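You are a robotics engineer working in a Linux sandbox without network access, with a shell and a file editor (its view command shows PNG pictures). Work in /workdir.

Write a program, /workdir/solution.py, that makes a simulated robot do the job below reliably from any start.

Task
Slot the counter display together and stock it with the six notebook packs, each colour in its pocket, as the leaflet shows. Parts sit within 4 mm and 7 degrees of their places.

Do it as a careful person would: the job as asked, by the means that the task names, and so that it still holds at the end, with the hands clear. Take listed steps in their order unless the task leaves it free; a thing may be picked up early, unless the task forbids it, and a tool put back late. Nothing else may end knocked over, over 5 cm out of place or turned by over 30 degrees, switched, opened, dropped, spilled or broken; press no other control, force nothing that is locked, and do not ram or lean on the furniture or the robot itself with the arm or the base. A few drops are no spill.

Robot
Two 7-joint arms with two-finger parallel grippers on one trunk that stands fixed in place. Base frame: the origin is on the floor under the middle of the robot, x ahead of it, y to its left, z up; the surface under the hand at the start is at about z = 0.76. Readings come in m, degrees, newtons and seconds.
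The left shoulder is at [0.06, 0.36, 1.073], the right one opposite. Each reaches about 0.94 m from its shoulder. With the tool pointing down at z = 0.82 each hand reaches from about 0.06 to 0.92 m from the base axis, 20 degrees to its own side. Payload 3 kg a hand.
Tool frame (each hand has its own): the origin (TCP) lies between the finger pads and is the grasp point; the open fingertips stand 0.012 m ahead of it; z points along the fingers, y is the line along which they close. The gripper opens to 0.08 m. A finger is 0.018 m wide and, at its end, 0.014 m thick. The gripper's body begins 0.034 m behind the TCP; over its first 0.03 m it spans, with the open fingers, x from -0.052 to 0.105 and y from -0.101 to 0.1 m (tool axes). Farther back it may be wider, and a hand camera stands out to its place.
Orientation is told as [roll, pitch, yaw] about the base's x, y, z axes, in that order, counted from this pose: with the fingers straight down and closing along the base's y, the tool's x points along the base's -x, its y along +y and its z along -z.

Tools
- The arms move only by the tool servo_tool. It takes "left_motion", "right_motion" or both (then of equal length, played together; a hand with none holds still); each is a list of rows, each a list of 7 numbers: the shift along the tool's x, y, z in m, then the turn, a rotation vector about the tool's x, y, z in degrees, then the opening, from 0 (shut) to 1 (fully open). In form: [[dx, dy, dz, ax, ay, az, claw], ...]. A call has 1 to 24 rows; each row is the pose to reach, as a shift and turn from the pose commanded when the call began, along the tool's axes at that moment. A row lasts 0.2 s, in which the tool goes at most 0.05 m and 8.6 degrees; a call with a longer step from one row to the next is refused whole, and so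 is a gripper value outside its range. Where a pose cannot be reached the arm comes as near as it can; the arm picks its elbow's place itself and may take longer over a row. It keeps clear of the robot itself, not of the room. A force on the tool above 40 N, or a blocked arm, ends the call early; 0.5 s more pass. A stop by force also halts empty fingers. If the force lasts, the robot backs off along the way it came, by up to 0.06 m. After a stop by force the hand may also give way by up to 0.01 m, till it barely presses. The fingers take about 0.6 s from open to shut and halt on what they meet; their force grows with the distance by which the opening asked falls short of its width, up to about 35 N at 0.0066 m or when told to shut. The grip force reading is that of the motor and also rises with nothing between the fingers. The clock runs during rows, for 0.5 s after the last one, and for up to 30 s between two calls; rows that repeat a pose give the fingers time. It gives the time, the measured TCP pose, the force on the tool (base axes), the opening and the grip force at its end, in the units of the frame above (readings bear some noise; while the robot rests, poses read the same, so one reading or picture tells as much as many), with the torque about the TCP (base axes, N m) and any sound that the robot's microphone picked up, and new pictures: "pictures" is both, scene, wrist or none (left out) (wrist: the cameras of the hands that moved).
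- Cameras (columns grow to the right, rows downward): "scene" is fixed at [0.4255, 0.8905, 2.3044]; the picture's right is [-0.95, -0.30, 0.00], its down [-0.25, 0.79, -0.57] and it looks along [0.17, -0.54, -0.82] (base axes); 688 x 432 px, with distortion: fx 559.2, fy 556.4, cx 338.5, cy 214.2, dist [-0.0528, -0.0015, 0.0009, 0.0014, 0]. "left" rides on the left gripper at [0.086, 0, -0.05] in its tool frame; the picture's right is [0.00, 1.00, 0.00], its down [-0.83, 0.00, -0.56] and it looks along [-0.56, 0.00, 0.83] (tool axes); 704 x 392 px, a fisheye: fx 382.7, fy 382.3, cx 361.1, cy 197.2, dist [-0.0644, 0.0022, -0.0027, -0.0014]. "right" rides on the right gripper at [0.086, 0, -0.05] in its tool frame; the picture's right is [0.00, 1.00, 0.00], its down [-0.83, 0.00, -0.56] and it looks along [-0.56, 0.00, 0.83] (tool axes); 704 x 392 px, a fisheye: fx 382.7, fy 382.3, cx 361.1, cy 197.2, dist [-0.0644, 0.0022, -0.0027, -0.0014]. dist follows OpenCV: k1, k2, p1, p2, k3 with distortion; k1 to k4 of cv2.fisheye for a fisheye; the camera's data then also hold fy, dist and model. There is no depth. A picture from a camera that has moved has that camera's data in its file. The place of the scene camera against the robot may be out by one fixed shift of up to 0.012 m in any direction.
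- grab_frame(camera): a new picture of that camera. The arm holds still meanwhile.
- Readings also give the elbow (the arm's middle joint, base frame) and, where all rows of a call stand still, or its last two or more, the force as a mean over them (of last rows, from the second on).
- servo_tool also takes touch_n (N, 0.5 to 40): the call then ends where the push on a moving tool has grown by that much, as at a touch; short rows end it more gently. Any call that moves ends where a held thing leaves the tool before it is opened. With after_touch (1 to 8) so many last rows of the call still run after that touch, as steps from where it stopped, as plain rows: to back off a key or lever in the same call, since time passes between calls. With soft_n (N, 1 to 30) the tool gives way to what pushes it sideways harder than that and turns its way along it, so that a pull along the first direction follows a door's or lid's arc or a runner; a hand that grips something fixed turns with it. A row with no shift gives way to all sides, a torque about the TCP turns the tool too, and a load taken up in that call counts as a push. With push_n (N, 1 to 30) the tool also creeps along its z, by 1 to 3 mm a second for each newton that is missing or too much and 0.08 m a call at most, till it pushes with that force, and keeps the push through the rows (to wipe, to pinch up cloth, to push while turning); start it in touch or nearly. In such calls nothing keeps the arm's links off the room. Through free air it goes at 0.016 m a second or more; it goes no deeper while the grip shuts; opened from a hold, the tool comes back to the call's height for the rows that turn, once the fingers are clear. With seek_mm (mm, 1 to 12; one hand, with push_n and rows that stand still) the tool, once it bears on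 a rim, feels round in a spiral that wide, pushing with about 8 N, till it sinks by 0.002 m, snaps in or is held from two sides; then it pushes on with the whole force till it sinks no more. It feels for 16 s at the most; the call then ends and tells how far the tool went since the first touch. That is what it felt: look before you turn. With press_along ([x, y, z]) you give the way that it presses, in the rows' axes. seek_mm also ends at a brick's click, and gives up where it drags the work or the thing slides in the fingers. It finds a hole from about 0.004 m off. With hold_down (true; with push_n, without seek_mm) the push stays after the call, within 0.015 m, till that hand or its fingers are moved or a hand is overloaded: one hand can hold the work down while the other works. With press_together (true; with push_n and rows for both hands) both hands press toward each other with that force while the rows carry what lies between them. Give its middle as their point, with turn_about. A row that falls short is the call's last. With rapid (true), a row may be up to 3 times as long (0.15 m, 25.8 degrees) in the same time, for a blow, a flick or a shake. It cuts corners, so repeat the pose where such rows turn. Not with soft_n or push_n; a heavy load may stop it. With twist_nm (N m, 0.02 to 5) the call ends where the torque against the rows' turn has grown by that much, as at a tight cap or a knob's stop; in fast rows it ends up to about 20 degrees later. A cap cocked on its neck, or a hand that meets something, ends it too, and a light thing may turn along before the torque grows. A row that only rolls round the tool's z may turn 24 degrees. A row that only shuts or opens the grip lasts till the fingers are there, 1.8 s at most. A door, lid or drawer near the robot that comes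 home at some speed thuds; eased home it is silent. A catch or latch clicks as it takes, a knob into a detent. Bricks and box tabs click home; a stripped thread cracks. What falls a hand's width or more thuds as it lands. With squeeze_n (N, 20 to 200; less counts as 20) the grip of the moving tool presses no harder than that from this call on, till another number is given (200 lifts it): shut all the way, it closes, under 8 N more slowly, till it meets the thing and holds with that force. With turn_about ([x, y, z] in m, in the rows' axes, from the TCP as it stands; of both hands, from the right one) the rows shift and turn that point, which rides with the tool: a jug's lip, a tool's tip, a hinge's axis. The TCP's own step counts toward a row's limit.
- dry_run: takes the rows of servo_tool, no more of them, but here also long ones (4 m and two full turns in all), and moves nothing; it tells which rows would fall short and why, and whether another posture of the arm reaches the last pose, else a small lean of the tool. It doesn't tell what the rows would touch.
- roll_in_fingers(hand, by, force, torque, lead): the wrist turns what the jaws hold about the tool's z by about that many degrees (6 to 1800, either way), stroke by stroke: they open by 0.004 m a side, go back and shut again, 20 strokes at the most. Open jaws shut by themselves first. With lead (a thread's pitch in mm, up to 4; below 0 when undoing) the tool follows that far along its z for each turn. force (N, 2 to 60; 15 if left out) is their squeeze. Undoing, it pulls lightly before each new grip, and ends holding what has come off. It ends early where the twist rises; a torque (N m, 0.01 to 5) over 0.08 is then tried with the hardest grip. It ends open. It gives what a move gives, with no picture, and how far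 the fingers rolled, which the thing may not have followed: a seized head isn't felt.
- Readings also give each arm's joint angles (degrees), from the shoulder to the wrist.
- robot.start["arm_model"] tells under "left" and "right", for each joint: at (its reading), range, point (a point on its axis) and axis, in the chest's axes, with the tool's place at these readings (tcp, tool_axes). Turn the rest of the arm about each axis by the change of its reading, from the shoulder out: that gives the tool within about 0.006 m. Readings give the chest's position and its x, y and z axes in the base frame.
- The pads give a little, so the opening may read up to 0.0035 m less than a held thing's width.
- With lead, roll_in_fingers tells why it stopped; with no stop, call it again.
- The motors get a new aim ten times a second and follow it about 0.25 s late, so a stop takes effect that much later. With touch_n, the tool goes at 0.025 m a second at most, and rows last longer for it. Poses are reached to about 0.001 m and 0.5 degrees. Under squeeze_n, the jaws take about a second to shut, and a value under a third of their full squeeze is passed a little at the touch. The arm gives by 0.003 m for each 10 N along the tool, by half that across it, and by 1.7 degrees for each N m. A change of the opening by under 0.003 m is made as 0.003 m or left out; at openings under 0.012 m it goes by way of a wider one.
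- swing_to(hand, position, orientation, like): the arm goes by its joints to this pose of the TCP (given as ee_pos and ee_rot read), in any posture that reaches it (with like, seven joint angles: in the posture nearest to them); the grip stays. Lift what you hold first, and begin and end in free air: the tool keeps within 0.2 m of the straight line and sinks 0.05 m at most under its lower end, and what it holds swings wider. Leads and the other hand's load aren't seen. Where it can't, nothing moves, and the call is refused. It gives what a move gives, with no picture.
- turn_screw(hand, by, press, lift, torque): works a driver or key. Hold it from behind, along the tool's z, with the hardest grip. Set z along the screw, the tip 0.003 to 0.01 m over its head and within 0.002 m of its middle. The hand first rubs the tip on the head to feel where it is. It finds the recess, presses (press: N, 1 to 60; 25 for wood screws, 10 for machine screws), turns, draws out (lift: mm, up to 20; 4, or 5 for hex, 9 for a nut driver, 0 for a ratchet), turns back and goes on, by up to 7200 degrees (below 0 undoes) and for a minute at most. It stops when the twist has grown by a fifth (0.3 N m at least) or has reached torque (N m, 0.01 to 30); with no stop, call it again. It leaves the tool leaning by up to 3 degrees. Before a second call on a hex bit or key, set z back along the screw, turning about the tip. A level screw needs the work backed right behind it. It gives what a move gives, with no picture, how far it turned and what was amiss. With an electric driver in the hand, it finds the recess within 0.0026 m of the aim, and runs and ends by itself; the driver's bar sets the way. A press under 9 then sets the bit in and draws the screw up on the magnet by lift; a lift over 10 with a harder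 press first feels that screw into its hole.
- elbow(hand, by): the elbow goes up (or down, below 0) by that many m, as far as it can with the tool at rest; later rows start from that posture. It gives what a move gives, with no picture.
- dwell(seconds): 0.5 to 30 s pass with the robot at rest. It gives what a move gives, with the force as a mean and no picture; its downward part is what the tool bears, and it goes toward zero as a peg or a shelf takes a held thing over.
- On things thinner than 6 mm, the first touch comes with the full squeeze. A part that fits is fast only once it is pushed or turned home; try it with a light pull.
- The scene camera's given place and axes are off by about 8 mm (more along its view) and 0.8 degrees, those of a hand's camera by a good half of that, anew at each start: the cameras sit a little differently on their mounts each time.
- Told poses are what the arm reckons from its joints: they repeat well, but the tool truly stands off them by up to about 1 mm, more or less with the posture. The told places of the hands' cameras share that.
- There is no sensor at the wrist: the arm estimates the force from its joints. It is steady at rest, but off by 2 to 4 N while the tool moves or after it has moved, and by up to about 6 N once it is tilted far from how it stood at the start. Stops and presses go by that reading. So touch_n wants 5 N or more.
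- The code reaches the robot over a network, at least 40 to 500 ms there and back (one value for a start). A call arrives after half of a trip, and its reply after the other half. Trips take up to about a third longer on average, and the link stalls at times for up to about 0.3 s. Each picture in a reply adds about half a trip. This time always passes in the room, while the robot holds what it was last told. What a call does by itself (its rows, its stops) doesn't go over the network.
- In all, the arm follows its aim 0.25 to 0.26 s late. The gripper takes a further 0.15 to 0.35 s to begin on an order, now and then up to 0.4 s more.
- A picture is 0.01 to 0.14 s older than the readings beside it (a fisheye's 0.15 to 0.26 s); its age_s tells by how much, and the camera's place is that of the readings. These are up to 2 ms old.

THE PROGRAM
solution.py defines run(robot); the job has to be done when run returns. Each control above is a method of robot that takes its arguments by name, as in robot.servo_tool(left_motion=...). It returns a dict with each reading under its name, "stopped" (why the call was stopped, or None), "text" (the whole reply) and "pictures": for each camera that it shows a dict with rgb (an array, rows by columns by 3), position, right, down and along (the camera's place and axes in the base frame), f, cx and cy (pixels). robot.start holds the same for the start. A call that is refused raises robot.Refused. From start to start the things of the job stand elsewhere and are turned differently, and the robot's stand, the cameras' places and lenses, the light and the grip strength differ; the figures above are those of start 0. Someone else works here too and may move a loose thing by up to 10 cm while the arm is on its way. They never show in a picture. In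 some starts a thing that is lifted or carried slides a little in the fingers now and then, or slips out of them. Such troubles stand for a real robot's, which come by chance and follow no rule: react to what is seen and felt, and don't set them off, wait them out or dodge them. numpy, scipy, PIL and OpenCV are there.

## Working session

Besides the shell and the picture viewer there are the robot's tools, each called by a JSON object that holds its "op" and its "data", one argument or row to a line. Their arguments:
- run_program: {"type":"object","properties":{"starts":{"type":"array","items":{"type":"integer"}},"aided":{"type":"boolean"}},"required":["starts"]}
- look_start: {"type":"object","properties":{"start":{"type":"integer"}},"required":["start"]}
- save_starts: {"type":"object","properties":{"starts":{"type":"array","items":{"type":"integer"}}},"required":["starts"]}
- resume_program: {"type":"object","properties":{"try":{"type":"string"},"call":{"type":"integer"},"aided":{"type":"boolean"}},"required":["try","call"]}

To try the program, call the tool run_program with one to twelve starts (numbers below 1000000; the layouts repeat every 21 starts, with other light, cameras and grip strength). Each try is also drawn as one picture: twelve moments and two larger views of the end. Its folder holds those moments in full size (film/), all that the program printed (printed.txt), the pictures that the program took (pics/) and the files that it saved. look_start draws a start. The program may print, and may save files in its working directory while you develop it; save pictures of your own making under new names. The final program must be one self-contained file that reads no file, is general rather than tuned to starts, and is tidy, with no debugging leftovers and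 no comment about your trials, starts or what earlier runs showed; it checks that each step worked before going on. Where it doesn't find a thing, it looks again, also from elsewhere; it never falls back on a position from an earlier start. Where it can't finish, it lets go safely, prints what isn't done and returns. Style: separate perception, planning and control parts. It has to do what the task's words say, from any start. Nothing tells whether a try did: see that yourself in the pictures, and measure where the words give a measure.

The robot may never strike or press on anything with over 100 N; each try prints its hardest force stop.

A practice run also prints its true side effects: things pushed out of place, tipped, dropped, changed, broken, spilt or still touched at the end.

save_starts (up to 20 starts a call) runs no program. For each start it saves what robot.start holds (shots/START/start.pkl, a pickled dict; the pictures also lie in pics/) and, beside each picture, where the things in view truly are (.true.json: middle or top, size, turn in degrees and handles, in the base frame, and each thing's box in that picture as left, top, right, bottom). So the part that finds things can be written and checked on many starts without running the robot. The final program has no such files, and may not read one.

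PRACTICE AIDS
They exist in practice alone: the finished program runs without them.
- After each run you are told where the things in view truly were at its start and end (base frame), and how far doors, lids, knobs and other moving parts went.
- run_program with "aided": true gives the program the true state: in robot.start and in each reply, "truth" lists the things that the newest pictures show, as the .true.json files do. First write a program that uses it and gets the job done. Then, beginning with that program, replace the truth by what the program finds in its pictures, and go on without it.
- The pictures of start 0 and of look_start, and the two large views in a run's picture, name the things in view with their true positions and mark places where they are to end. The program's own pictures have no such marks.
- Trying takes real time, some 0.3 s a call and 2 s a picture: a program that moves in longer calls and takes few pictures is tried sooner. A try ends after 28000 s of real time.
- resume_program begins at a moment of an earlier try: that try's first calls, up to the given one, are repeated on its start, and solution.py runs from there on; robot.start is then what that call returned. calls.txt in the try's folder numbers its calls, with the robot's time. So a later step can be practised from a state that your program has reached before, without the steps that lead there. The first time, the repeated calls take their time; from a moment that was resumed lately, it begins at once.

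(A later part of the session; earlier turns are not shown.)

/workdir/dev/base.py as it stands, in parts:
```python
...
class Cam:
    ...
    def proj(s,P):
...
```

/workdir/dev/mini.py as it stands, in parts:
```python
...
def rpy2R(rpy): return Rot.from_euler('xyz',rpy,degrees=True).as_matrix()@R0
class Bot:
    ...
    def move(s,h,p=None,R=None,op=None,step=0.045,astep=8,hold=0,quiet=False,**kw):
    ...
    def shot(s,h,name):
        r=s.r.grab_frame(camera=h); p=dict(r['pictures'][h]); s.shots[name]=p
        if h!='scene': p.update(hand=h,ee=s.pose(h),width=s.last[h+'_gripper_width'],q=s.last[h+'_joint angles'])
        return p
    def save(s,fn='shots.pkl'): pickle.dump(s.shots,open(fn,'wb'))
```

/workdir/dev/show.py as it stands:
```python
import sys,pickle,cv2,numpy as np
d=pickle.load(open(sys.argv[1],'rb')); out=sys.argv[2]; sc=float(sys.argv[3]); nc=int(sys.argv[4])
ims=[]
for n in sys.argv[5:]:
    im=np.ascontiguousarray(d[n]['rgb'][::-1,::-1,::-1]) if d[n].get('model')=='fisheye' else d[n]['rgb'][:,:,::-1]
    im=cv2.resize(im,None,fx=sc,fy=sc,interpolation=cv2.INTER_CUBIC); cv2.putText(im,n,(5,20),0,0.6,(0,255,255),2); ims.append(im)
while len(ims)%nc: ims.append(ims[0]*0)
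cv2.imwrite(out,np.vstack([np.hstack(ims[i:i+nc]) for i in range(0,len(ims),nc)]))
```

```bash
cd /workdir; grep -E "^(right|left) at|STOP" runs/003_start0/printed.txt; python3 dev/show.py runs/003_start0/shots.pkl v/a.png 1.4 2 p1 p4 p7 p8 f30 f0
```

```text
left at [0.4997 0.5003 1.1199] [-0.1, -0.1, -0.1] err [ 0.3 -0.3  0.1] [0.1 0.1 0.1] F [0.0, -0.7, -1.6] w 0.0799 0.1 t 1.9
right at [ 0.6596 -0.0594  0.9996] [-0.1, 0.0, 0.0] err [ 0.4 -0.6  0.4] [0.1 0.  0. ] F [1.4, -1.6, 0.2] w 0.0799 0.0 t 4.0
right at [ 0.69   -0.12    0.9693] [0.0, 0.1, 46.0] err [0.  0.  0.7] [ 0.1 -0.1  0. ] F [-0.7, 0.0, -0.4] w 0.0799 0.1 t 6.6
right at [ 0.7399 -0.16    0.9895] [0.1, 0.3, 90.0] err [0.1 0.  0.5] [ 0.3 -0.1  0. ] F [0.3, -0.2, 0.6] w 0.0799 0.1 t 9.1
right at [ 0.78   -0.1301  0.9999] [0.1, -0.1, 136.0] err [0.  0.1 0.1] [ 0.  -0.1 -0. ] F [-0.1, 0.4, -0.6] w 0.0799 0.0 t 11.7
right at [ 0.74   -0.0495  0.9695] [0.1, 0.0, 46.0] err [ 0.  -0.5  0.5] [-0.1 -0.1  0. ] F [0.7, -0.2, -0.5] w 0.0799 0.0 t 15.4
right at [ 0.7204 -0.0594  0.9496] [0.1, 10.0, -0.1] err [-0.4 -0.6  0.4] [-0.1  0.   0.1] F [0.9, -0.3, 0.3] w 0.0799 0.0 t 18.0
right at [0.6901 0.0003 0.9699] [-0.2, 0.0, -44.1] err [-0.1 -0.3  0.1] [ 0.1 -0.1  0.1] F [0.0, -0.5, 0.0] w 0.0799 0.0 t 20.6
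right at [ 0.7206 -0.0706  0.8697] [-0.3, 0.0, -44.1] err [-0.6  0.6  0.3] [ 0.2 -0.2  0.1] F [-0.2, 0.2, 1.5] w 0.0799 0.1 t 22.5
right at [ 0.6893 -0.1004  0.8594] [0.0, 0.0, -44.0] err [0.7 0.4 0.6] [0. 0. 0.] F [0.8, 0.3, 0.9] w 0.0799 0.0 t 24.1
right at [ 0.6897 -0.1005  0.8597] [0.0, 0.0, -44.0] err [0.6 0.8 0.3] [-0.  -0.   0.1] F [0.9, 0.5, 1.0] w 0.0799 0.0 t 25.4
right at [ 0.691  -0.0999  0.8596] [0.0, 0.0, -44.0] err [-0.4  0.5  0.4] [-0.  -0.   0.3] F [0.6, 1.1, 0.4] w 0.0799 0.1 t 26.5
right at [ 0.6905 -0.0993  0.8596] [0.0, 0.0, -43.5] err [0.4 0.2 0.4] [ 0.  0. -0.] F [1.1, -0.6, 0.3] w 0.0799 0.0 t 27.5
right at [ 0.6905 -0.0993  0.8595] [0.0, 0.0, -43.5] err [ 0.1 -0.1  0.5] [ 0.   0.  -0.2] F [1.2, -0.6, 0.3] w 0.0799 0.0 t 28.4
right at [ 0.6908 -0.1001  0.8592] [0.0, 0.0, -44.1] err [-0.5  0.4  0.8] [-0.  -0.   0.3] F [0.7, -0.4, -0.3] w 0.0799 0.1 t 29.4
right at [ 0.6898 -0.1004  0.8595] [0.0, 0.0, -44.0] err [0.2 0.4 0.5] [ 0. -0. -0.] F [0.9, -1.2, 0.5] w 0.0799 0.0 t 30.4
right at [ 0.6899 -0.1004  0.8595] [0.0, 0.0, -44.0] err [0.1 0.4 0.5] [ 0. -0. -0.] F [0.9, -1.2, 0.5] w 0.0302 0.1 t 32.7
right at [ 0.6899 -0.1004  0.8595] [0.0, 0.0, -44.0] err [0.1 0.4 0.5] [ 0. -0. -0.] F [0.8, -1.1, 0.5] w 0.0 24.6 t 35.3
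right at [ 0.7294 -0.0598  0.81  ] [-0.1, 0.0, -44.0] err [ 0.6 -0.2  0. ] [ 0.1 -0.1  0. ] F [0.1, -0.1, 0.9] w 0.0 25.6 t 36.9
STOP stopped in row 9 (right hand): the force on the tool changed by as much as was asked; the commanded pose now lies on the row's line, as far along as the tool got
right at [ 0.7304 -0.0599  0.7982] [0.0, 0.0, -44.0] err [-0.4 -0.1 -8.2] [ 0. -0. -0.] F [2.2, 1.2, 0.4] w 0.0 24.8 t 39.5
right at [ 0.7305 -0.0598  0.7982] [0.0, 0.0, -44.0] err [-0.1 -0.1  0. ] [0. 0. 0.] F [-5.7, -2.5, 16.7] w 0.0 25.2 t 41.3
right at [ 0.6368 -0.0601  0.798 ] [0.8, -0.4, -44.1] err [-6.3  0.3  0.2] [-0.3  0.8  0.1] F [13.1, -0.3, 14.4] w 0.0 24.6 t 44.1
right at [ 0.6329 -0.0588  0.988 ] [0.0, 0.0, -44.0] err [ 3.9 -1.3 10. ] [ 0.3 -0.8 -0.1] F [0.2, -0.8, 0.5] w 0.0 24.7 t 45.8
```

View /workdir/v/a.png

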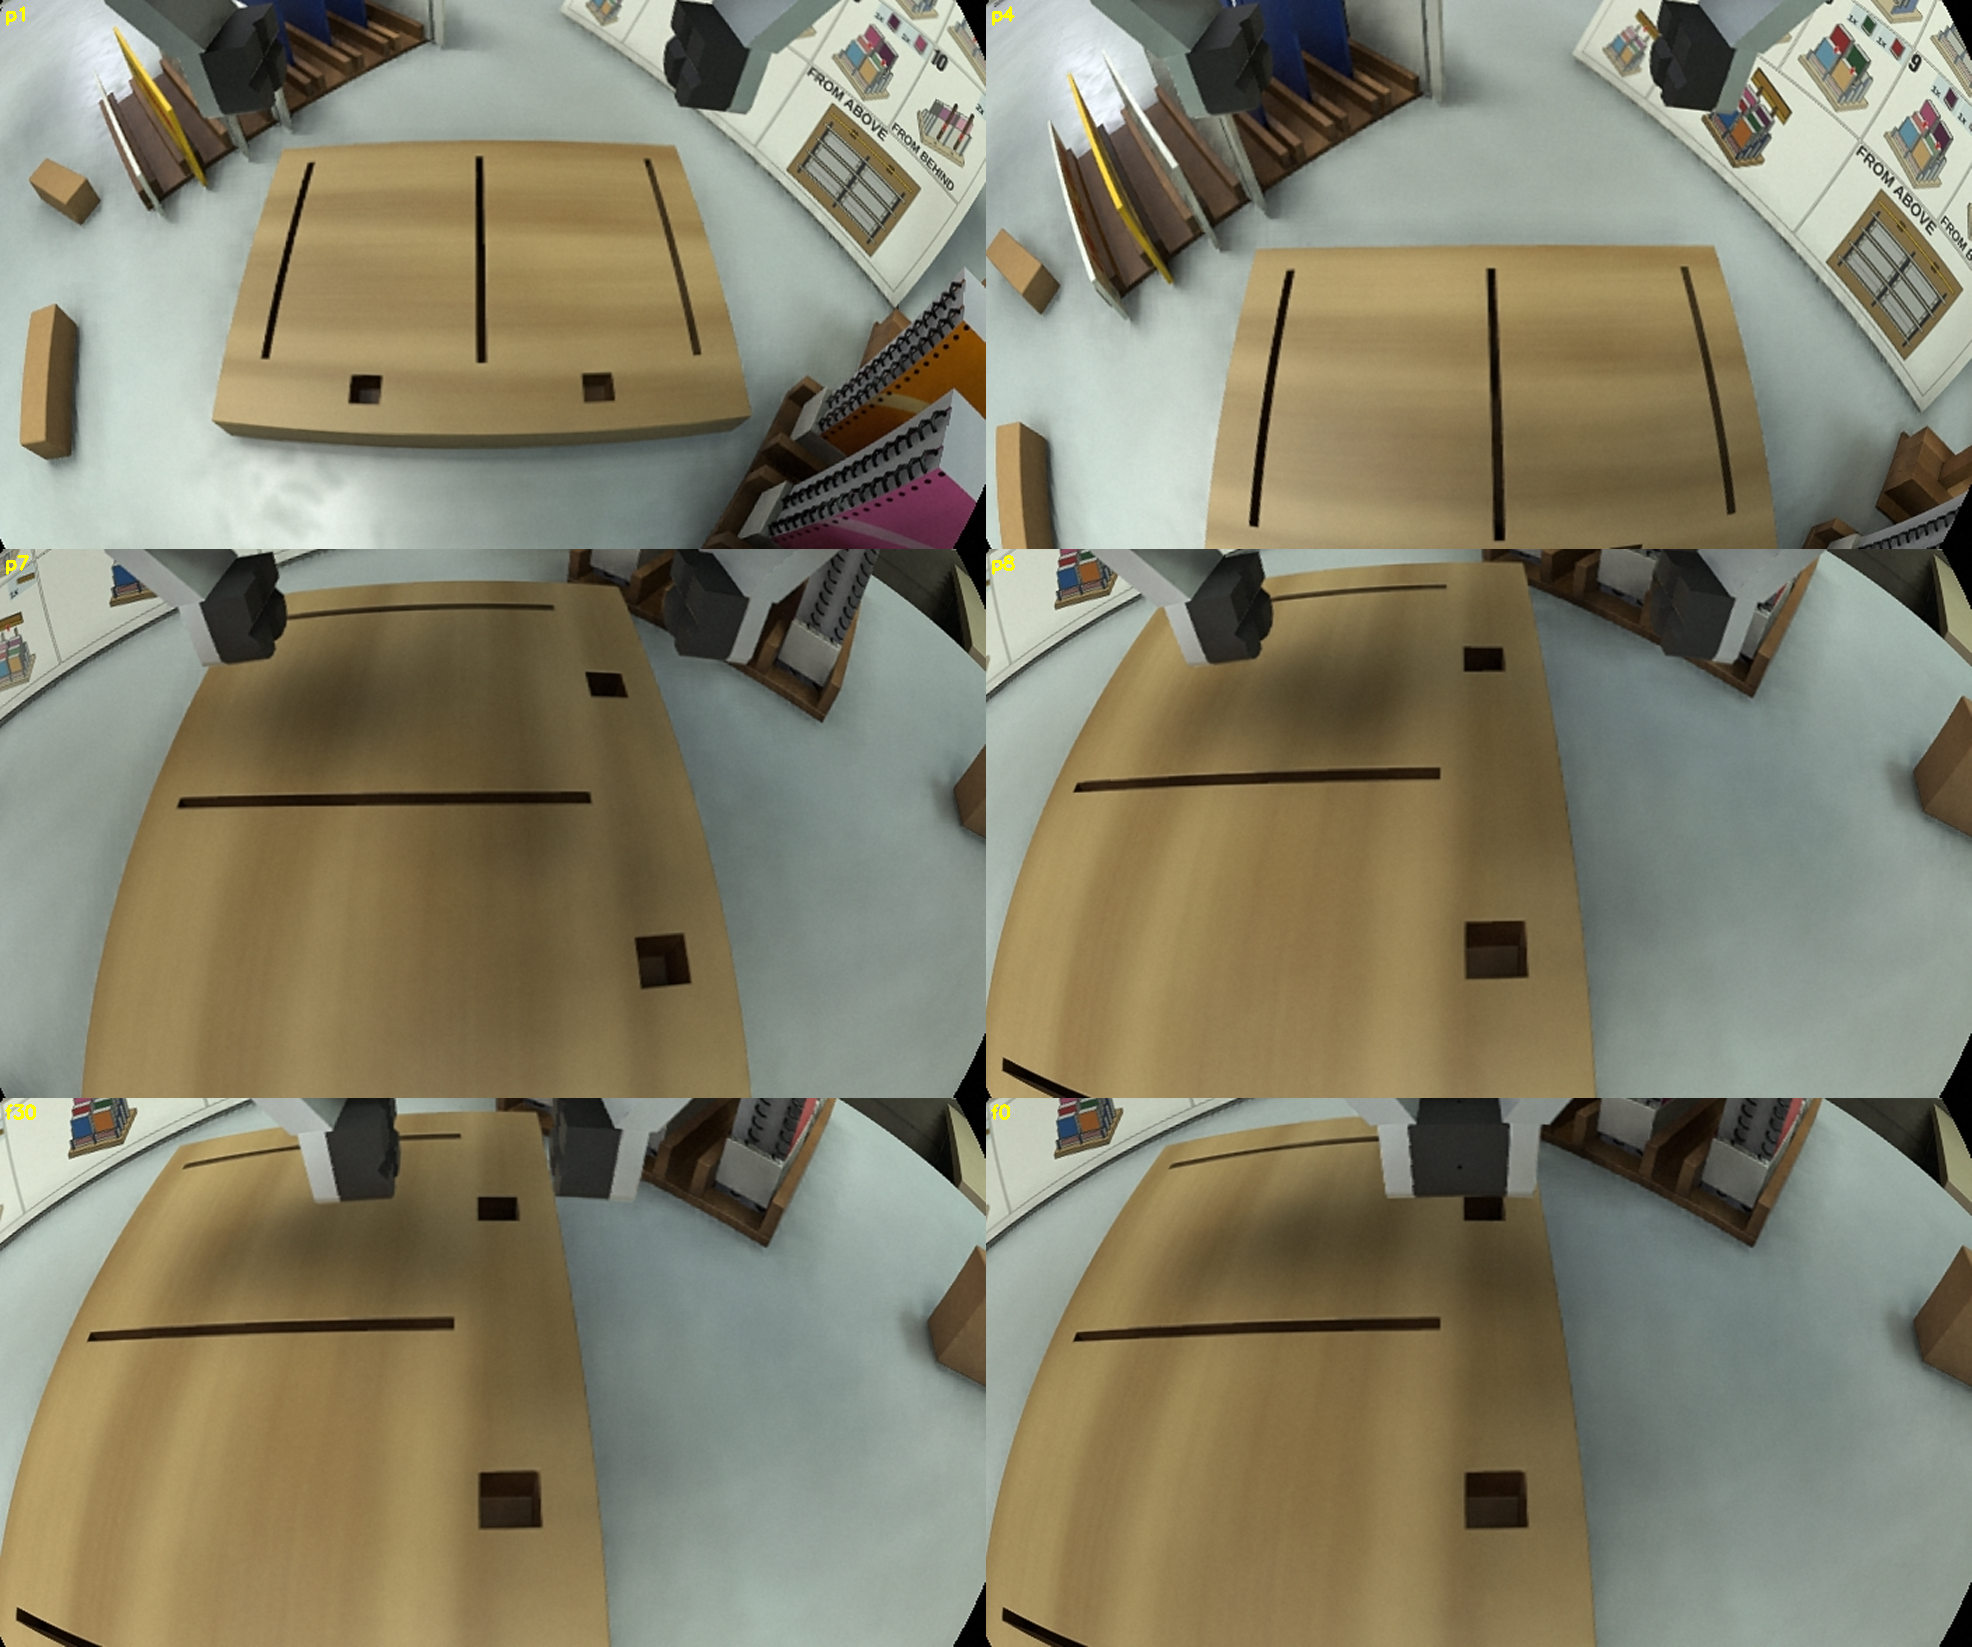

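```bash
cd /workdir; cat > dev/meas.py <<'EOF'
import sys; sys.path.insert(0,'/workdir/dev')
from base import *
from scipy.optimize import least_squares
np.set_printoptions(precision=4,suppress=True,linewidth=200)
def corrected(p,he):
    c=Cam(p); c.pos=c.pos+c.R.T@he[:3]; c.R=Rot.from_rotvec(he[3:6]).as_matrix().T@c.R; return c
def samp(img,uv):
    sh=uv.shape[:-1]
    m=uv.reshape(-1,sh[-1],2).astype(np.float32)
    return cv2.remap(img,m[...,0],m[...,1],cv2.INTER_CUBIC,borderMode=cv2.BORDER_REPLICATE).reshape(sh+(3,))
def search(c,P,D,r):
    img=cv2.GaussianBlur(c.rgb.astype(np.float32),(0,0),0.6)
    uv=c.proj(P); t=c.proj(P+D*1e-4)-uv; t/=np.linalg.norm(t,axis=1,keepdims=True); n=np.c_[-t[:,1],t[:,0]]
    s=np.arange(-r-1,r+1.01,0.25)
    pr=sum(samp(img,uv[:,None]+s[None,:,None]*n[:,None]+k*t[:,None]) for k in (-1.5,0,1.5))/3
    g=np.linalg.norm(pr[:,4:]-pr[:,:-4],axis=2); s=s[2:-2]
    pk=(g[:,1:-1]>=g[:,:-2])&(g[:,1:-1]>g[:,2:])
    sc=np.where(pk,g[:,1:-1]*np.exp(-0.5*(s[1:-1]/r)**2),0); i=sc.argmax(1)+1; k=np.arange(len(P))
    a,b,cc=g[k,i-1],g[k,i],g[k,i+1]; off=s[i]+0.25*0.5*(a-cc)/np.minimum(a-2*b+cc,-1e-6)
    h,w=img.shape[:2]
    ok=(sc.max(1)>6)&(uv[:,0]>4)&(uv[:,0]<w-5)&(uv[:,1]>4)&(uv[:,1]<h-5)&(((P-c.pos)@c.R[2])>0.02)
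    ok&=~((uv[:,1]>300)&(np.abs(np.abs(uv[:,0]-355)-215)<85))
    return uv+off[:,None]*n,n,ok
def segs2pts(segs,ns):
    P=[];D=[]
    for (a,b),n in zip(segs,ns):
        a=np.array(a,float);b=np.array(b,float); f=(np.arange(n)+.5)/n*0.9+0.05
        P.append(a+f[:,None]*(b-a)); D.append(np.tile((b-a)/np.linalg.norm(b-a),(n,1)))
    return np.vstack(P),np.vstack(D)
def rect(x0,x1,y0,y1,z): 
    c=[(x0,y0,z),(x1,y0,z),(x1,y1,z),(x0,y1,z)]; return [(c[i],c[(i+1)%4]) for i in range(4)]
def Rz(a): return Rot.from_euler('z',a,degrees=True).as_matrix()
def draw(c,P,sc=2,ok=None,img=None,col=(0,0,255)):
    im=cv2.resize(np.ascontiguousarray(c.rgb[:,:,::-1]),None,fx=sc,fy=sc,interpolation=cv2.INTER_CUBIC) if img is None else img
    for i,(u,v) in enumerate(c.proj(P)):
        if ok is None or ok[i]: cv2.circle(im,(int(((u+.5)*sc-.5)*16),int(((v+.5)*sc-.5)*16)),16,col,-1,cv2.LINE_AA,4)
    return im
def ortho(c,o,ex,ey,w,h,res=0.0002):
    u,v=np.meshgrid(np.arange(int(w/res))*res,np.arange(int(h/res))*res)
    uv=c.proj(np.array(o)+u[...,None]*np.array(ex)+v[...,None]*np.array(ey)).astype(np.float32)
    return cv2.remap(np.ascontiguousarray(c.rgb[:,:,::-1]),uv[...,0],uv[...,1],cv2.INTER_CUBIC)
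EOF
cat > dev/m1.py <<'EOF'
from meas import *
d=pickle.load(open('/workdir/runs/003_start0/shots.pkl','rb'))
names=['p0','p1','p2','p3','p4','p5','p6','p7','p8']
# plinth frame: x along long side, y toward back
def model(g):
    L,W,pitch,sw,s0,s1,hx,hy,hs=g
    s=rect(-L/2,L/2,-W/2,W/2,0.026)
    for k in (-1,0,1): s+=rect(k*pitch-sw/2,k*pitch+sw/2,s0,s1,0.026)
    for k in (-1,1): s+=rect(k*hx-hs/2,k*hx+hs/2,hy-hs/2,hy+hs/2,0.026)
    return segs2pts(s,[40]*4+[1,25,1,25]*3+[4]*8)
g0=np.array([.27,.193,.11,.005,-.083,.058,.055,.074,.015])
x=np.r_[.747,-.062,136,np.zeros(6),g0]
def world(x):
    P,D=model(x[9:]); R=Rz(x[2]); return P@R.T+[x[0],x[1],.76],D@R.T
for it,r in enumerate([14,10,7,5,3,2,2,2,1.5]):
    P,D=world(x)
    use=names[:7] if it<4 else names
    obs=[search(corrected(d[n],x[3:9]),P,D,r) for n in use]
    def res(y):
        P,_=world(y)
        return np.concatenate([((corrected(d[n],y[3:9]).proj(P)-q)*nn).sum(1)[ok] for n,(q,nn,ok) in zip(use,obs)]+[(y[9:]-g0)*(1e5 if it<3 else 10),y[3:9]*100])
    x=least_squares(res,x,loss='cauchy',f_scale=max(r/4,.4),x_scale=[1e-3,1e-3,.2]+[1e-3]*15).x
    print(r,x[:3],x[3:9]*1000,x[9:]*1000,np.median(abs(res(x))))
P,D=world(x)
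for n in names:
    c=corrected(d[n],x[3:9]); q,nn,ok=search(c,P,D,2)
    def r2(y): return ((c.proj((P-[x[0],x[1],.786])@Rz(y[2]).T+[x[0]+y[0],x[1]+y[1],.786+y[3]])-q)*nn).sum(1)[ok]
    y=least_squares(r2,np.zeros(4),loss='cauchy',f_scale=.4,x_scale=[1e-3,1e-3,.2,1e-3]).x
    print(n,ok.sum(),y*[1000,1000,1,1000],np.median(abs(r2(np.zeros(4)))),np.median(abs(r2(y))))
np.save('/workdir/dev/he0_right.npy',x[3:9])
EOF
cd dev; python3 m1.py
```

```text
14 [  0.7472  -0.0623 136.1744] [-1.3287 -0.8282  1.9649 -5.8003  3.8682  4.6971] [269.9994 192.9946 110.0056   3.7599 -82.9971  58.0046  55.0008  74.0059  14.9984] 0.4085910195651775
10 [  0.7473  -0.0622 136.1775] [-1.3497 -0.8917  2.0257 -6.3495  3.7011  5.3883] [269.9989 192.9949 110.0059   4.3155 -82.9976  58.0035  55.0006  74.0061  14.9983] 0.26038692778794625
7 [  0.7473  -0.0622 136.1539] [-1.3315 -1.0098  1.9455 -6.7338  3.5554  5.9459] [269.9994 192.996  110.0022   4.6019 -82.9983  58.0022  55.0008  74.0067  14.9985] 0.22314412186814314
5 [  0.7474  -0.0621 136.1638] [-1.4323 -1.0528  2.7801 -6.831   3.8475  5.938 ] [269.1291 192.2605 109.7035   4.6016 -80.829   59.9473  54.9025  74.3684  14.7242] 0.18857933847411246
3 [  0.7474  -0.0621 136.2017] [-0.9976 -1.0855  3.0334 -6.7971  2.5613  4.799 ] [268.9274 192.1717 109.6141   4.6121 -80.7353  59.9034  54.7902  74.3288  14.7358] 0.19193643414489972
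2 [  0.7474  -0.0621 136.2044] [-1.053  -1.0588  3.0845 -6.6872  2.7336  4.842 ] [268.8698 192.1344 109.5896   4.614  -80.7051  59.9032  54.7823  74.307   14.7323] 0.18783328004290228
2 [  0.7474  -0.0621 136.2028] [-1.0535 -1.0605  3.0904 -6.6959  2.7286  4.8618] [268.8623 192.1292 109.5877   4.6151 -80.7185  59.8952  54.7778  74.2998  14.7335] 0.1878498322745764
2 [  0.7474  -0.0621 136.2038] [-1.0537 -1.0596  3.0925 -6.6907  2.7278  4.8586] [268.8638 192.128  109.587    4.6152 -80.7155  59.8966  54.7771  74.298   14.7373] 0.18713936749565152
1.5 [  0.7474  -0.0622 136.2025] [-1.0966 -1.0487  3.1258 -6.6421  2.8459  4.9553] [268.8264 192.0984 109.5707   4.6145 -80.7128  59.8898  54.7702  74.2887  14.7318] 0.18573287288606055
p0 345 [-0.1407  0.0168 -0.0373  0.4395] 0.1942632086575105 0.12903145164733373
p1 348 [-0.0496 -0.0101 -0.0129 -0.002 ] 0.14110688120126477 0.1375987386150443
p2 348 [ 0.0228  0.1836 -0.0616 -0.4892] 0.20674062334001173 0.10753191457345919
p3 322 [-0.0955  0.1294 -0.0334 -0.3285] 0.25800936273299463 0.23530242243929636
p4 272 [ 0.0712  0.0276  0.0271 -0.2051] 0.1709998734295125 0.12769329831323367
p5 330 [0.0774 0.1222 0.0283 0.0788] 0.150742575526222 0.13502175620293833
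p6 348 [-0.1071  0.1106  0.0496  0.1031] 0.18367439508435857 0.19051474130844248
p7 228 [ 0.0397  0.0622 -0.0026  0.0338] 0.16999386623501747 0.14459044814100722
p8 204 [-0.2047 -0.1896 -0.0243  0.1329] 0.31859165802597944 0.21275812431100344
```

```bash
cd /workdir; cp dev/mini.py solution.py; cat >> solution.py <<'EOF'
def run(robot):
    b=Bot(robot)
    def look(h,name,p,rpy):
        b.move(h,p,rpy2R(rpy),hold=1); b.shot(h,name)
    b.move('right',[0.45,-0.4,1.1])
    look('left','p0',[0.66,0.0,1.0],[0,0,0])
    look('left','p1',[0.69,0.02,0.99],[0,0,-45])
    look('left','p2',[0.70,0.03,1.0],[0,0,-90])
    look('left','p3',[0.64,-0.08,0.97],[0,0,30])
    look('left','p4',[0.72,0.02,0.96],[0,0,-120])
    look('left','r0',[0.72,0.15,1.03],[0,0,0])
    look('left','r1',[0.72,0.4,1.03],[0,0,0])
    look('left','r2',[0.70,0.45,0.93],[0,0,-90])
    b.move('left',[0.70,0.45,1.03])
    R=rpy2R([0,0,-90])
    b.move('left',[0.78,0.27,1.0],R,op=0.3,hold=2); b.shot('left','pre')
    b.move('left',[0.78,0.26,0.878],R,step=0.02,hold=1); b.shot('left','pre2')
    b.move('left',op=0,hold=4); b.shot('left','grip')
    b.move('left',[0.78,0.26,1.08],R,step=0.02,hold=1); b.shot('left','held')
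    b.move('left',[0.62,0.05,1.05],R,hold=1)
    b.move('right',[0.40,-0.2,1.0],rpy2R([0,-56,0]),hold=1)
    b.move('right',[0.50,0.05,1.02],rpy2R([0,-56,0]),hold=1); b.shot('right','panel'); b.shot('left','panel_l')
    b.move('right',[0.40,-0.1,1.05],rpy2R([0,-30,0]),hold=1); b.shot('right','panel2')
    b.move('left',[0.78,0.26,1.08],R,hold=1)
    b.move('left',[0.78,0.26,0.93],R,step=0.02,hold=1)
    b.move('left',[0.78,0.26,0.875],R,step=0.004,touch_n=8)
    b.move('left',op=0.3,hold=4)
    b.move('left',[0.78,0.26,1.05],R,step=0.02,hold=1)
    for name,x,z in (('price',0.62,0.811),('header',0.66,0.836),('low',0.70,0.841),('high',0.74,0.871)):
        b.move('left',[x,0.265,1.0],R,op=0.3)
        b.move('left',[x,0.265,z-0.008],R,step=0.02,hold=1)
        b.move('left',op=0,hold=4)
        b.move('left',[x,0.265,1.06],R,step=0.02,hold=1)
        b.move('left',[0.62,0.05,1.05],R,hold=1)
        b.move('right',[0.46,0.05,1.05],rpy2R([0,-56,0]),hold=1); b.shot('right',name); b.shot('left',name+'_l')
        b.move('right',[0.36,0.05,1.05],rpy2R([0,-56,0]),hold=1)
        b.move('left',[x,0.265,1.06],R,hold=1)
        b.move('left',[x,0.265,z+0.02],R,step=0.02,hold=1)
        b.move('left',[x,0.265,z-0.012],R,step=0.004,touch_n=8)
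        b.move('left',op=0.3,hold=4)
        b.move('left',[x,0.265,1.0],R,step=0.02)
    b.move('left',[0.5,0.45,1.1],R)
    b.move('right',[0.5,-0.2,1.15],rpy2R([0,0,0]))
    look('right','k0',[0.60,-0.38,1.02],[0,0,0])
    look('right','k1',[0.72,-0.38,1.05],[0,0,0])
    look('right','k2',[0.72,-0.28,1.05],[0,0,-90])
    look('right','k3',[0.72,-0.5,1.05],[0,0,90])
    look('right','k4',[0.82,-0.38,1.08],[0,-20,0])
    look('right','k5',[0.84,-0.26,1.06],[0,-20,-50])
    look('right','k6',[0.82,-0.5,1.06],[0,-20,50])
    b.save()
EOF
```

```text
(no output)
```

{"op": "run_program", "data": {
  "starts": [0]
}}

```text
start 0: the program ran to its end; ended at 192 s after 110 calls; force stops 0; side effects: none; picture: runs/004_start0/film.png
truly, at the start (base frame, m): display plinth middle [0.747, -0.062, 0.773], turned 136.0 degrees; stepped side panel middle [0.78, 0.274, 0.842], turned -90.0 degrees; stepped side panel middle [0.82, 0.274, 0.842], turned -90.0 degrees; stepped side panel middle [0.86, 0.274, 0.842], turned -90.0 degrees; price board middle [0.62, 0.265, 0.788], turned -90.0 degrees; low cross board middle [0.7, 0.265, 0.803], turned -90.0 degrees; high cross board middle [0.74, 0.265, 0.818], turned -90.0 degrees; tall cross board middle [0.9, 0.265, 0.833], turned -90.0 degrees; low riser middle [0.542, 0.264, 0.775], turned 112.0 degrees; low riser middle [0.481, 0.075, 0.775], turned 63.0 degrees; tall riser middle [0.506, -0.312, 0.79], turned -153.0 degrees; tall riser middle [0.435, -0.107, 0.79], turned -162.0 degrees; blue notebook pack middle [0.756, -0.438, 0.839], turned -85.0 degrees; orange notebook pack middle [0.804, -0.303, 0.839], turned -85.0 degrees; red notebook pack middle [0.684, -0.314, 0.839], turned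 -85.0 degrees; green notebook pack middle [0.816, -0.432, 0.839], turned -85.0 degrees
truly, at the end (base frame, m): display plinth middle [0.747, -0.062, 0.773], turned 136.0 degrees; stepped side panel middle [0.751, 0.273, 0.842], turned -90.0 degrees; stepped side panel middle [0.78, 0.273, 0.842], turned -90.0 degrees; stepped side panel middle [0.82, 0.274, 0.842], turned -90.0 degrees; price board middle [0.586, 0.265, 0.788], turned -90.0 degrees; low cross board middle [0.701, 0.265, 0.784], turned -90.0 degrees; high cross board middle [0.745, 0.265, 0.838], turned -90.0 degrees; tall cross board middle [0.861, 0.265, 0.833], turned -90.0 degrees; low riser middle [0.542, 0.264, 0.775], turned 112.0 degrees; low riser middle [0.481, 0.075, 0.775], turned 63.0 degrees; tall riser middle [0.506, -0.312, 0.79], turned -153.0 degrees; tall riser middle [0.435, -0.107, 0.79], turned -162.0 degrees; blue notebook pack middle [0.756, -0.438, 0.839], turned -85.0 degrees; orange notebook pack middle [0.804, -0.303, 0.839], turned -85.0 degrees; red notebook pack middle [0.684, -0.314, 0.839], turned -85.0 degrees; green notebook pack middle [0.816, -0.432, 0.839], turned -85.0 degrees
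0.3  0.  -0.1] F [-1.2, -1.1, -1.0] w 0.0041 34.7 t 158.7
left at [0.6189 0.0501 1.0511] [0.0, -0.3, -89.9] err [ 1.1 -0.1 -1.1] [ 0.3  0.  -0.1] F [-1.1, -1.4, -2.2] w 0.0041 34.9 t 161.1
right at [0.4604 0.0494 1.0502] [0.2, -56.2, -0.4] err [-0.4  0.6 -0.2] [-0.1  0.2  0.2] F [1.3, -1.7, -0.8] w 0.0799 0.1 t 162.4
right at [0.3722 0.0491 1.049 ] [0.3, -56.3, 0.2] err [-12.2   0.9   1. ] [-0.2  0.3 -0.4] F [0.2, -0.9, -0.5] w 0.0799 0.1 t 164.6
left at [0.7389 0.2657 1.0601] [0.0, -0.3, -89.9] err [ 1.1 -0.7 -0.1] [ 0.3  0.  -0.1] F [-0.9, 0.3, -1.7] w 0.0041 34.6 t 166.9
left at [0.7417 0.265  0.9011] [1.0, -0.4, -89.9] err [ -1.7   0.  -10.1] [ 0.4  1.  -0.1] F [0.2, 0.4, 16.4] w 0.0041 35.1 t 169.7
STOP stopped in row 3 (left hand): the force on the tool changed by as much as was asked; the commanded pose now lies on the row's line, as far along as the tool got
left at [0.7408 0.2646 0.9011] [0.4, -0.3, -90.0] err [ -0.8   0.4 -42.1] [ 0.3  0.4 -0. ] F [-1.3, 0.2, 0.2] w 0.0041 35.2 t 171.0
left at [0.7396 0.265  0.901 ] [-0.1, 0.1, -89.9] err [ 1.2 -0.4  0.1] [-0.4 -0.5 -0.1] F [-0.9, 0.1, 1.2] w 0.024 0.3 t 173.2
left at [0.7397 0.2648 0.9993] [-0.8, 0.4, -89.9] err [0.3 0.2 0.7] [-0.4 -0.8 -0.1] F [-0.4, -2.0, -0.9] w 0.024 0.0 t 174.9
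left at [0.5017 0.4497 1.1027] [-0.8, 0.4, -89.9] err [-1.7  0.3 -2.7] [-0.4 -0.8 -0.1] F [-0.7, -0.3, -0.3] w 0.024 0.1 t 178.1
right at [0.3892 0.016  1.0594] [0.7, -49.7, 0.4] err [ 110.8 -216.    90.6] [-0.8 49.7 -0.7] F [2.5, -1.0, 0.0] w 0.0799 0.0 t 179.4
right at [ 0.4652 -0.1287  1.0437] [0.9, -31.8, 0.1] err [ 134.8 -251.3  -23.7] [-0.9 31.8 -0.3] F [0.7, 0.2, 0.5] w 0.0799 0.0 t 181.3
right at [ 0.4735 -0.1373  1.0422] [1.3, -31.2, -0.1] err [ 246.5 -242.7    7.8] [-1.2 31.2 -0.3] F [1.6, -1.3, -0.8] w 0.0799 0.0 t 182.7
right at [ 0.4761 -0.1389  1.0418] [1.8, -31.1, -1.3] err [ 243.9 -141.1    8.2] [ 23.2  25.4 -86.8] F [0.1, -1.0, -0.6] w 0.0799 0.1 t 184.0
right at [ 0.5033 -0.18    1.0412] [-1.3, -28.8, 9.9] err [ 216.7 -320.     8.8] [-23.   21.2  78.6] F [0.8, -0.8, 0.0] w 0.0799 0.1 t 186.2
right at [ 0.5171 -0.1896  1.0414] [-1.3, -29.0, 9.5] err [ 302.9 -190.4   38.6] [ 0.4  9.1 -8.9] F [0.1, -1.8, 0.3] w 0.0799 0.1 t 188.7
right at [ 0.5265 -0.1921  1.0403] [-1.2, -29.1, 7.7] err [313.5 -67.9  19.7] [  4.5   8.4 -57.1] F [1.2, -1.3, -0.7] w 0.0799 0.1 t 190.2
right at [ 0.5312 -0.1971  1.0402] [-1.7, -29.7, 8.5] err [ 288.8 -302.9   19.8] [-3.5  9.4 42.1] F [1.0, 0.6, -2.0] w 0.0799 0.1 t 191.6
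```

```bash
cd /workdir; grep -E "^(right|left) at|STOP" runs/004_start0/printed.txt | sed -n 10,62p | cut -c1-150; python3 dev/show.py runs/004_start0/shots.pkl v/a.png 1.4 2 pre2 held panel panel2 price low
```

```text
left at [0.6999 0.4502 1.0299] [0.2, 0.0, -89.8] err [ 0.1 -0.2  0.1] [-0.   0.2 -0.2] F [-1.2, 0.8, -1.9] w 0.0799 0.1 t 32.2
left at [0.78   0.27   1.0006] [0.2, 0.1, -89.8] err [ 0.   0.  -0.6] [-0.1  0.2 -0.2] F [-0.1, -0.7, 0.1] w 0.0238 0.1 t 34.3
left at [0.7802 0.26   0.878 ] [0.2, 0.1, -89.9] err [-0.2  0.   0. ] [-0.1  0.2 -0.1] F [-0.2, -1.4, -0.4] w 0.0238 0.1 t 37.1
left at [0.7801 0.26   0.8782] [0.2, 0.1, -89.9] err [-0.1  0.  -0.2] [-0.1  0.2 -0.1] F [-0.4, -1.6, -0.2] w 0.0041 34.7 t 39.6
left at [0.7798 0.2596 1.0802] [0.1, 0.0, -89.9] err [ 0.2  0.4 -0.2] [-0.   0.1 -0.1] F [-0.4, -1.1, -1.5] w 0.0041 34.8 t 43.2
left at [0.6194 0.0499 1.0499] [0.2, 0.0, -89.9] err [0.6 0.1 0.1] [-0.   0.2 -0.1] F [-1.1, 0.1, -1.9] w 0.0041 34.6 t 45.8
right at [ 0.3998 -0.1998  0.9994] [-0.2, -56.0, 0.2] err [ 0.2 -0.2  0.6] [ 0.1  0.  -0. ] F [3.0, -1.2, 1.0] w 0.0799 0.0 t 50.5
right at [0.5    0.0494 1.0201] [-0.2, -56.1, 0.1] err [ 0.   0.6 -0.1] [0.1 0.1 0.1] F [2.7, -2.3, 0.3] w 0.0799 0.0 t 52.8
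right at [ 0.4552 -0.0164  1.0331] [0.2, -44.7, 0.0] err [-55.2 -83.6  16.9] [-0.2 14.7 -0.1] F [1.0, -0.3, 1.0] w 0.0799 0.1 t 55.1
left at [0.7794 0.2599 1.0799] [0.0, 0.0, -89.9] err [0.6 0.1 0.1] [ 0.   0.  -0.1] F [-0.3, -0.3, -1.6] w 0.0041 35.4 t 57.7
left at [0.7802 0.26   0.9302] [0.0, -0.1, -90.0] err [-0.2  0.  -0.2] [0.1 0.  0. ] F [-0.7, 0.3, -0.7] w 0.0041 35.0 t 60.2
left at [0.7806 0.2602 0.8785] [0.0, 0.0, -90.0] err [-0.6 -0.2 -3.5] [0. 0. 0.] F [-1.0, -0.4, 6.0] w 0.0041 35.2 t 63.8
left at [0.7807 0.2604 0.8785] [0.0, 0.0, -90.0] err [-0.7 -0.4 -3.5] [0. 0. 0.] F [-0.5, -0.4, -0.1] w 0.024 0.1 t 66.4
left at [0.7799 0.2599 1.0502] [0.0, -0.1, -90.0] err [ 0.1  0.1 -0.2] [0.1 0.  0. ] F [-0.3, 1.0, -0.9] w 0.024 0.2 t 69.2
left at [0.6198 0.2658 0.9997] [0.2, 0.0, -90.0] err [ 0.2 -0.8  0.3] [-0.   0.2  0. ] F [-0.4, -0.1, -1.1] w 0.024 0.1 t 70.8
left at [0.6214 0.2649 0.8063] [0.7, -0.2, -90.0] err [-1.4  0.1 -3.3] [ 0.2  0.7 -0. ] F [-0.5, 1.8, 6.5] w 0.024 0.0 t 73.7
left at [0.6206 0.2649 0.8064] [0.8, -0.1, -90.0] err [-0.6  0.1 -3.4] [ 0.1  0.8 -0. ] F [-1.5, 1.0, 6.2] w 0.0038 34.7 t 75.9
left at [0.6199 0.2655 1.0608] [0.1, 0.1, -90.0] err [ 0.1 -0.5 -0.8] [-0.1  0.1  0. ] F [0.4, -2.0, -1.0] w 0.0038 34.9 t 79.4
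left at [0.6196 0.0498 1.0498] [0.1, 0.1, -90.0] err [0.4 0.2 0.2] [-0.1  0.1  0. ] F [-0.9, 0.1, -1.7] w 0.0038 35.3 t 81.5
right at [0.4604 0.0506 1.0494] [0.1, -55.7, -0.2] err [-0.4 -0.6  0.6] [-0.1 -0.3  0.1] F [3.8, -2.5, -0.2] w 0.0799 0.1 t 82.9
right at [0.3725 0.0482 1.0485] [0.7, -56.3, 0.1] err [-12.5   1.8   1.5] [-0.4  0.3 -0.7] F [2.9, -2.4, 0.4] w 0.0799 0.0 t 85.1
left at [0.6196 0.2656 1.0602] [0.1, 0.1, -90.0] err [ 0.4 -0.6 -0.2] [-0.1  0.1  0. ] F [-0.6, -1.2, -1.1] w 0.0038 34.9 t 87.0
left at [0.62   0.2646 0.8309] [0.1, 0.1, -90.0] err [0.  0.4 0.1] [-0.1  0.1  0. ] F [-0.9, -0.2, -1.3] w 0.0038 35.3 t 90.4
STOP stopped in row 9 (left hand): the force on the tool changed by as much as was asked; the commanded pose now lies on the row's line, as far along 
left at [0.6206 0.2653 0.8069] [0.2, 0.1, -89.9] err [-0.6 -0.3 -7.9] [-0.1  0.2 -0.1] F [0.5, -0.1, -1.1] w 0.0038 35.1 t 93.0
left at [0.6197 0.2651 0.807 ] [0.2, 0.0, -89.9] err [ 0.9  0.2 -0.1] [0.1 0.  0. ] F [0.4, -0.7, -1.3] w 0.0238 0.2 t 95.0
left at [0.6201 0.2654 1.0002] [-0.1, -0.1, -90.0] err [-0.1 -0.4 -0.2] [ 0.1 -0.1  0. ] F [-1.1, -0.5, -1.1] w 0.0238 0.1 t 97.8
left at [0.66   0.2654 0.9992] [-0.3, -0.1, -90.0] err [ 0.  -0.4  0.8] [ 0.1 -0.3  0. ] F [-0.8, -1.2, -0.6] w 0.0238 0.0 t 98.9
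left at [0.6621 0.2641 0.8342] [2.0, -0.3, -90.0] err [-2.1  0.9 -6.2] [ 0.3  2.  -0. ] F [-0.7, -0.1, 12.4] w 0.0238 0.2 t 101.7
left at [0.6603 0.2642 0.8344] [1.8, -0.1, -90.0] err [ 1.8 -0.1 -0.2] [-0.2 -0.2  0. ] F [-5.7, 0.8, 13.8] w 0.0041 35.1 t 103.8
left at [0.6656 0.2652 1.0535] [-2.3, 0.0, -90.1] err [-5.6 -0.2  6.5] [-0.  -2.3  0.1] F [-0.3, -0.7, 0.1] w 0.0041 34.8 t 107.2
left at [0.6195 0.0493 1.0487] [0.1, 0.0, -90.0] err [0.5 0.7 1.3] [-0.   0.1  0. ] F [0.3, -1.2, -1.0] w 0.0041 34.8 t 109.2
right at [0.4606 0.0506 1.0499] [0.1, -55.8, 0.0] err [-0.6 -0.6  0.1] [-0.1 -0.2 -0.1] F [2.5, -1.7, -0.6] w 0.0799 0.1 t 110.5
right at [0.3724 0.049  1.0483] [0.4, -56.1, 0.0] err [-12.4   1.    1.7] [-0.2  0.1 -0.3] F [1.8, -2.3, -0.4] w 0.0799 0.0 t 112.8
left at [0.6604 0.2646 1.0596] [0.0, 0.3, -90.0] err [-0.4  0.4  0.4] [-0.3 -0.   0. ] F [-0.5, -1.4, -1.4] w 0.0041 34.1 t 114.7
left at [0.6609 0.2651 0.8558] [-0.1, 0.3, -90.0] err [-0.9 -0.1  0.2] [-0.3 -0.1 -0. ] F [-0.5, -0.6, 0.0] w 0.0041 35.3 t 117.9
STOP stopped in row 4 (left hand): the force on the tool changed by as much as was asked; the commanded pose now lies on the row's line, as far along 
left at [0.6618 0.2651 0.8502] [0.0, 0.0, -90.2] err [ -1.8  -0.1 -26.2] [0.  0.  0.2] F [-0.8, 0.0, -0.7] w 0.0041 35.0 t 119.5
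left at [0.6607 0.2648 0.8499] [0.0, -0.1, -90.2] err [1.1 0.3 0.3] [ 0.1 -0.  -0. ] F [-0.5, 0.3, -0.8] w 0.024 0.1 t 121.5
left at [0.6577 0.2648 1.0005] [0.1, 0.0, -89.7] err [ 2.3  0.2 -0.5] [-0.   0.1 -0.3] F [-1.2, 0.3, 0.0] w 0.024 0.0 t 124.0
left at [0.6991 0.2647 1.0003] [0.0, 0.0, -89.7] err [ 0.9  0.3 -0.3] [ 0.   0.  -0.3] F [-0.3, -0.8, -0.1] w 0.024 0.1 t 125.0
left at [0.7047 0.2653 0.8486] [4.4, -0.3, -89.5] err [ -4.7  -0.3 -15.6] [ 0.3  4.4 -0.5] F [-1.0, 0.0, 24.0] w 0.024 0.1 t 127.7
left at [0.7037 0.2654 0.8485] [4.4, -0.1, -89.6] err [ 1.  -0.1  0.1] [-0.2 -0.   0.1] F [-3.9, -0.6, 26.1] w 0.0038 35.0 t 129.9
left at [0.7096 0.2628 1.0442] [-4.0, 0.4, -90.5] err [-9.6  2.2 15.8] [-0.4 -4.   0.5] F [-1.1, -0.4, -1.8] w 0.0035 34.5 t 133.0
left at [0.621  0.05   1.0498] [-0.3, -0.2, -90.0] err [-1.   0.   0.2] [ 0.2 -0.3  0. ] F [-1.4, -0.9, -1.2] w 0.0035 35.0 t 135.3
right at [0.4594 0.0496 1.0505] [0.2, -55.9, -0.1] err [ 0.6  0.4 -0.5] [-0.1 -0.1 -0.1] F [2.0, -1.8, -1.0] w 0.0799 0.0 t 136.8
right at [0.3718 0.0482 1.0493] [0.6, -56.1, 0.1] err [-11.8   1.8   0.7] [-0.3  0.1 -0.6] F [0.5, -0.9, -1.1] w 0.0799 0.1 t 139.0
left at [0.7005 0.2656 1.0594] [-0.1, 0.2, -89.9] err [-0.5 -0.6  0.6] [-0.2 -0.1 -0.1] F [-0.8, 0.2, -1.1] w 0.0035 35.4 t 141.1
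left at [0.7006 0.2661 0.864 ] [0.0, 0.2, -89.9] err [-0.6 -1.1 -3. ] [-0.2 -0.  -0.1] F [-1.8, 1.0, 7.2] w 0.0035 34.5 t 144.1
STOP stopped in row 3 (left hand): the force on the tool changed by as much as was asked; the commanded pose now lies on the row's line, as far along 
left at [0.7011 0.266  0.8638] [-0.2, 0.2, -89.9] err [ -1.1  -1.  -34.8] [-0.2 -0.2 -0.1] F [-1.0, -0.3, 0.5] w 0.0035 35.6 t 145.5
left at [0.6995 0.2656 0.8641] [-0.2, 0.2, -89.9] err [ 1.6  0.4 -0.3] [0. 0. 0.] F [-0.9, -0.7, 0.0] w 0.0246 0.0 t 147.7
left at [0.6988 0.2646 1.    ] [-0.1, -0.2, -89.9] err [1.2 0.4 0. ] [ 0.2 -0.1 -0.1] F [0.0, -0.8, -1.3] w 0.0246 0.0 t 150.0
```

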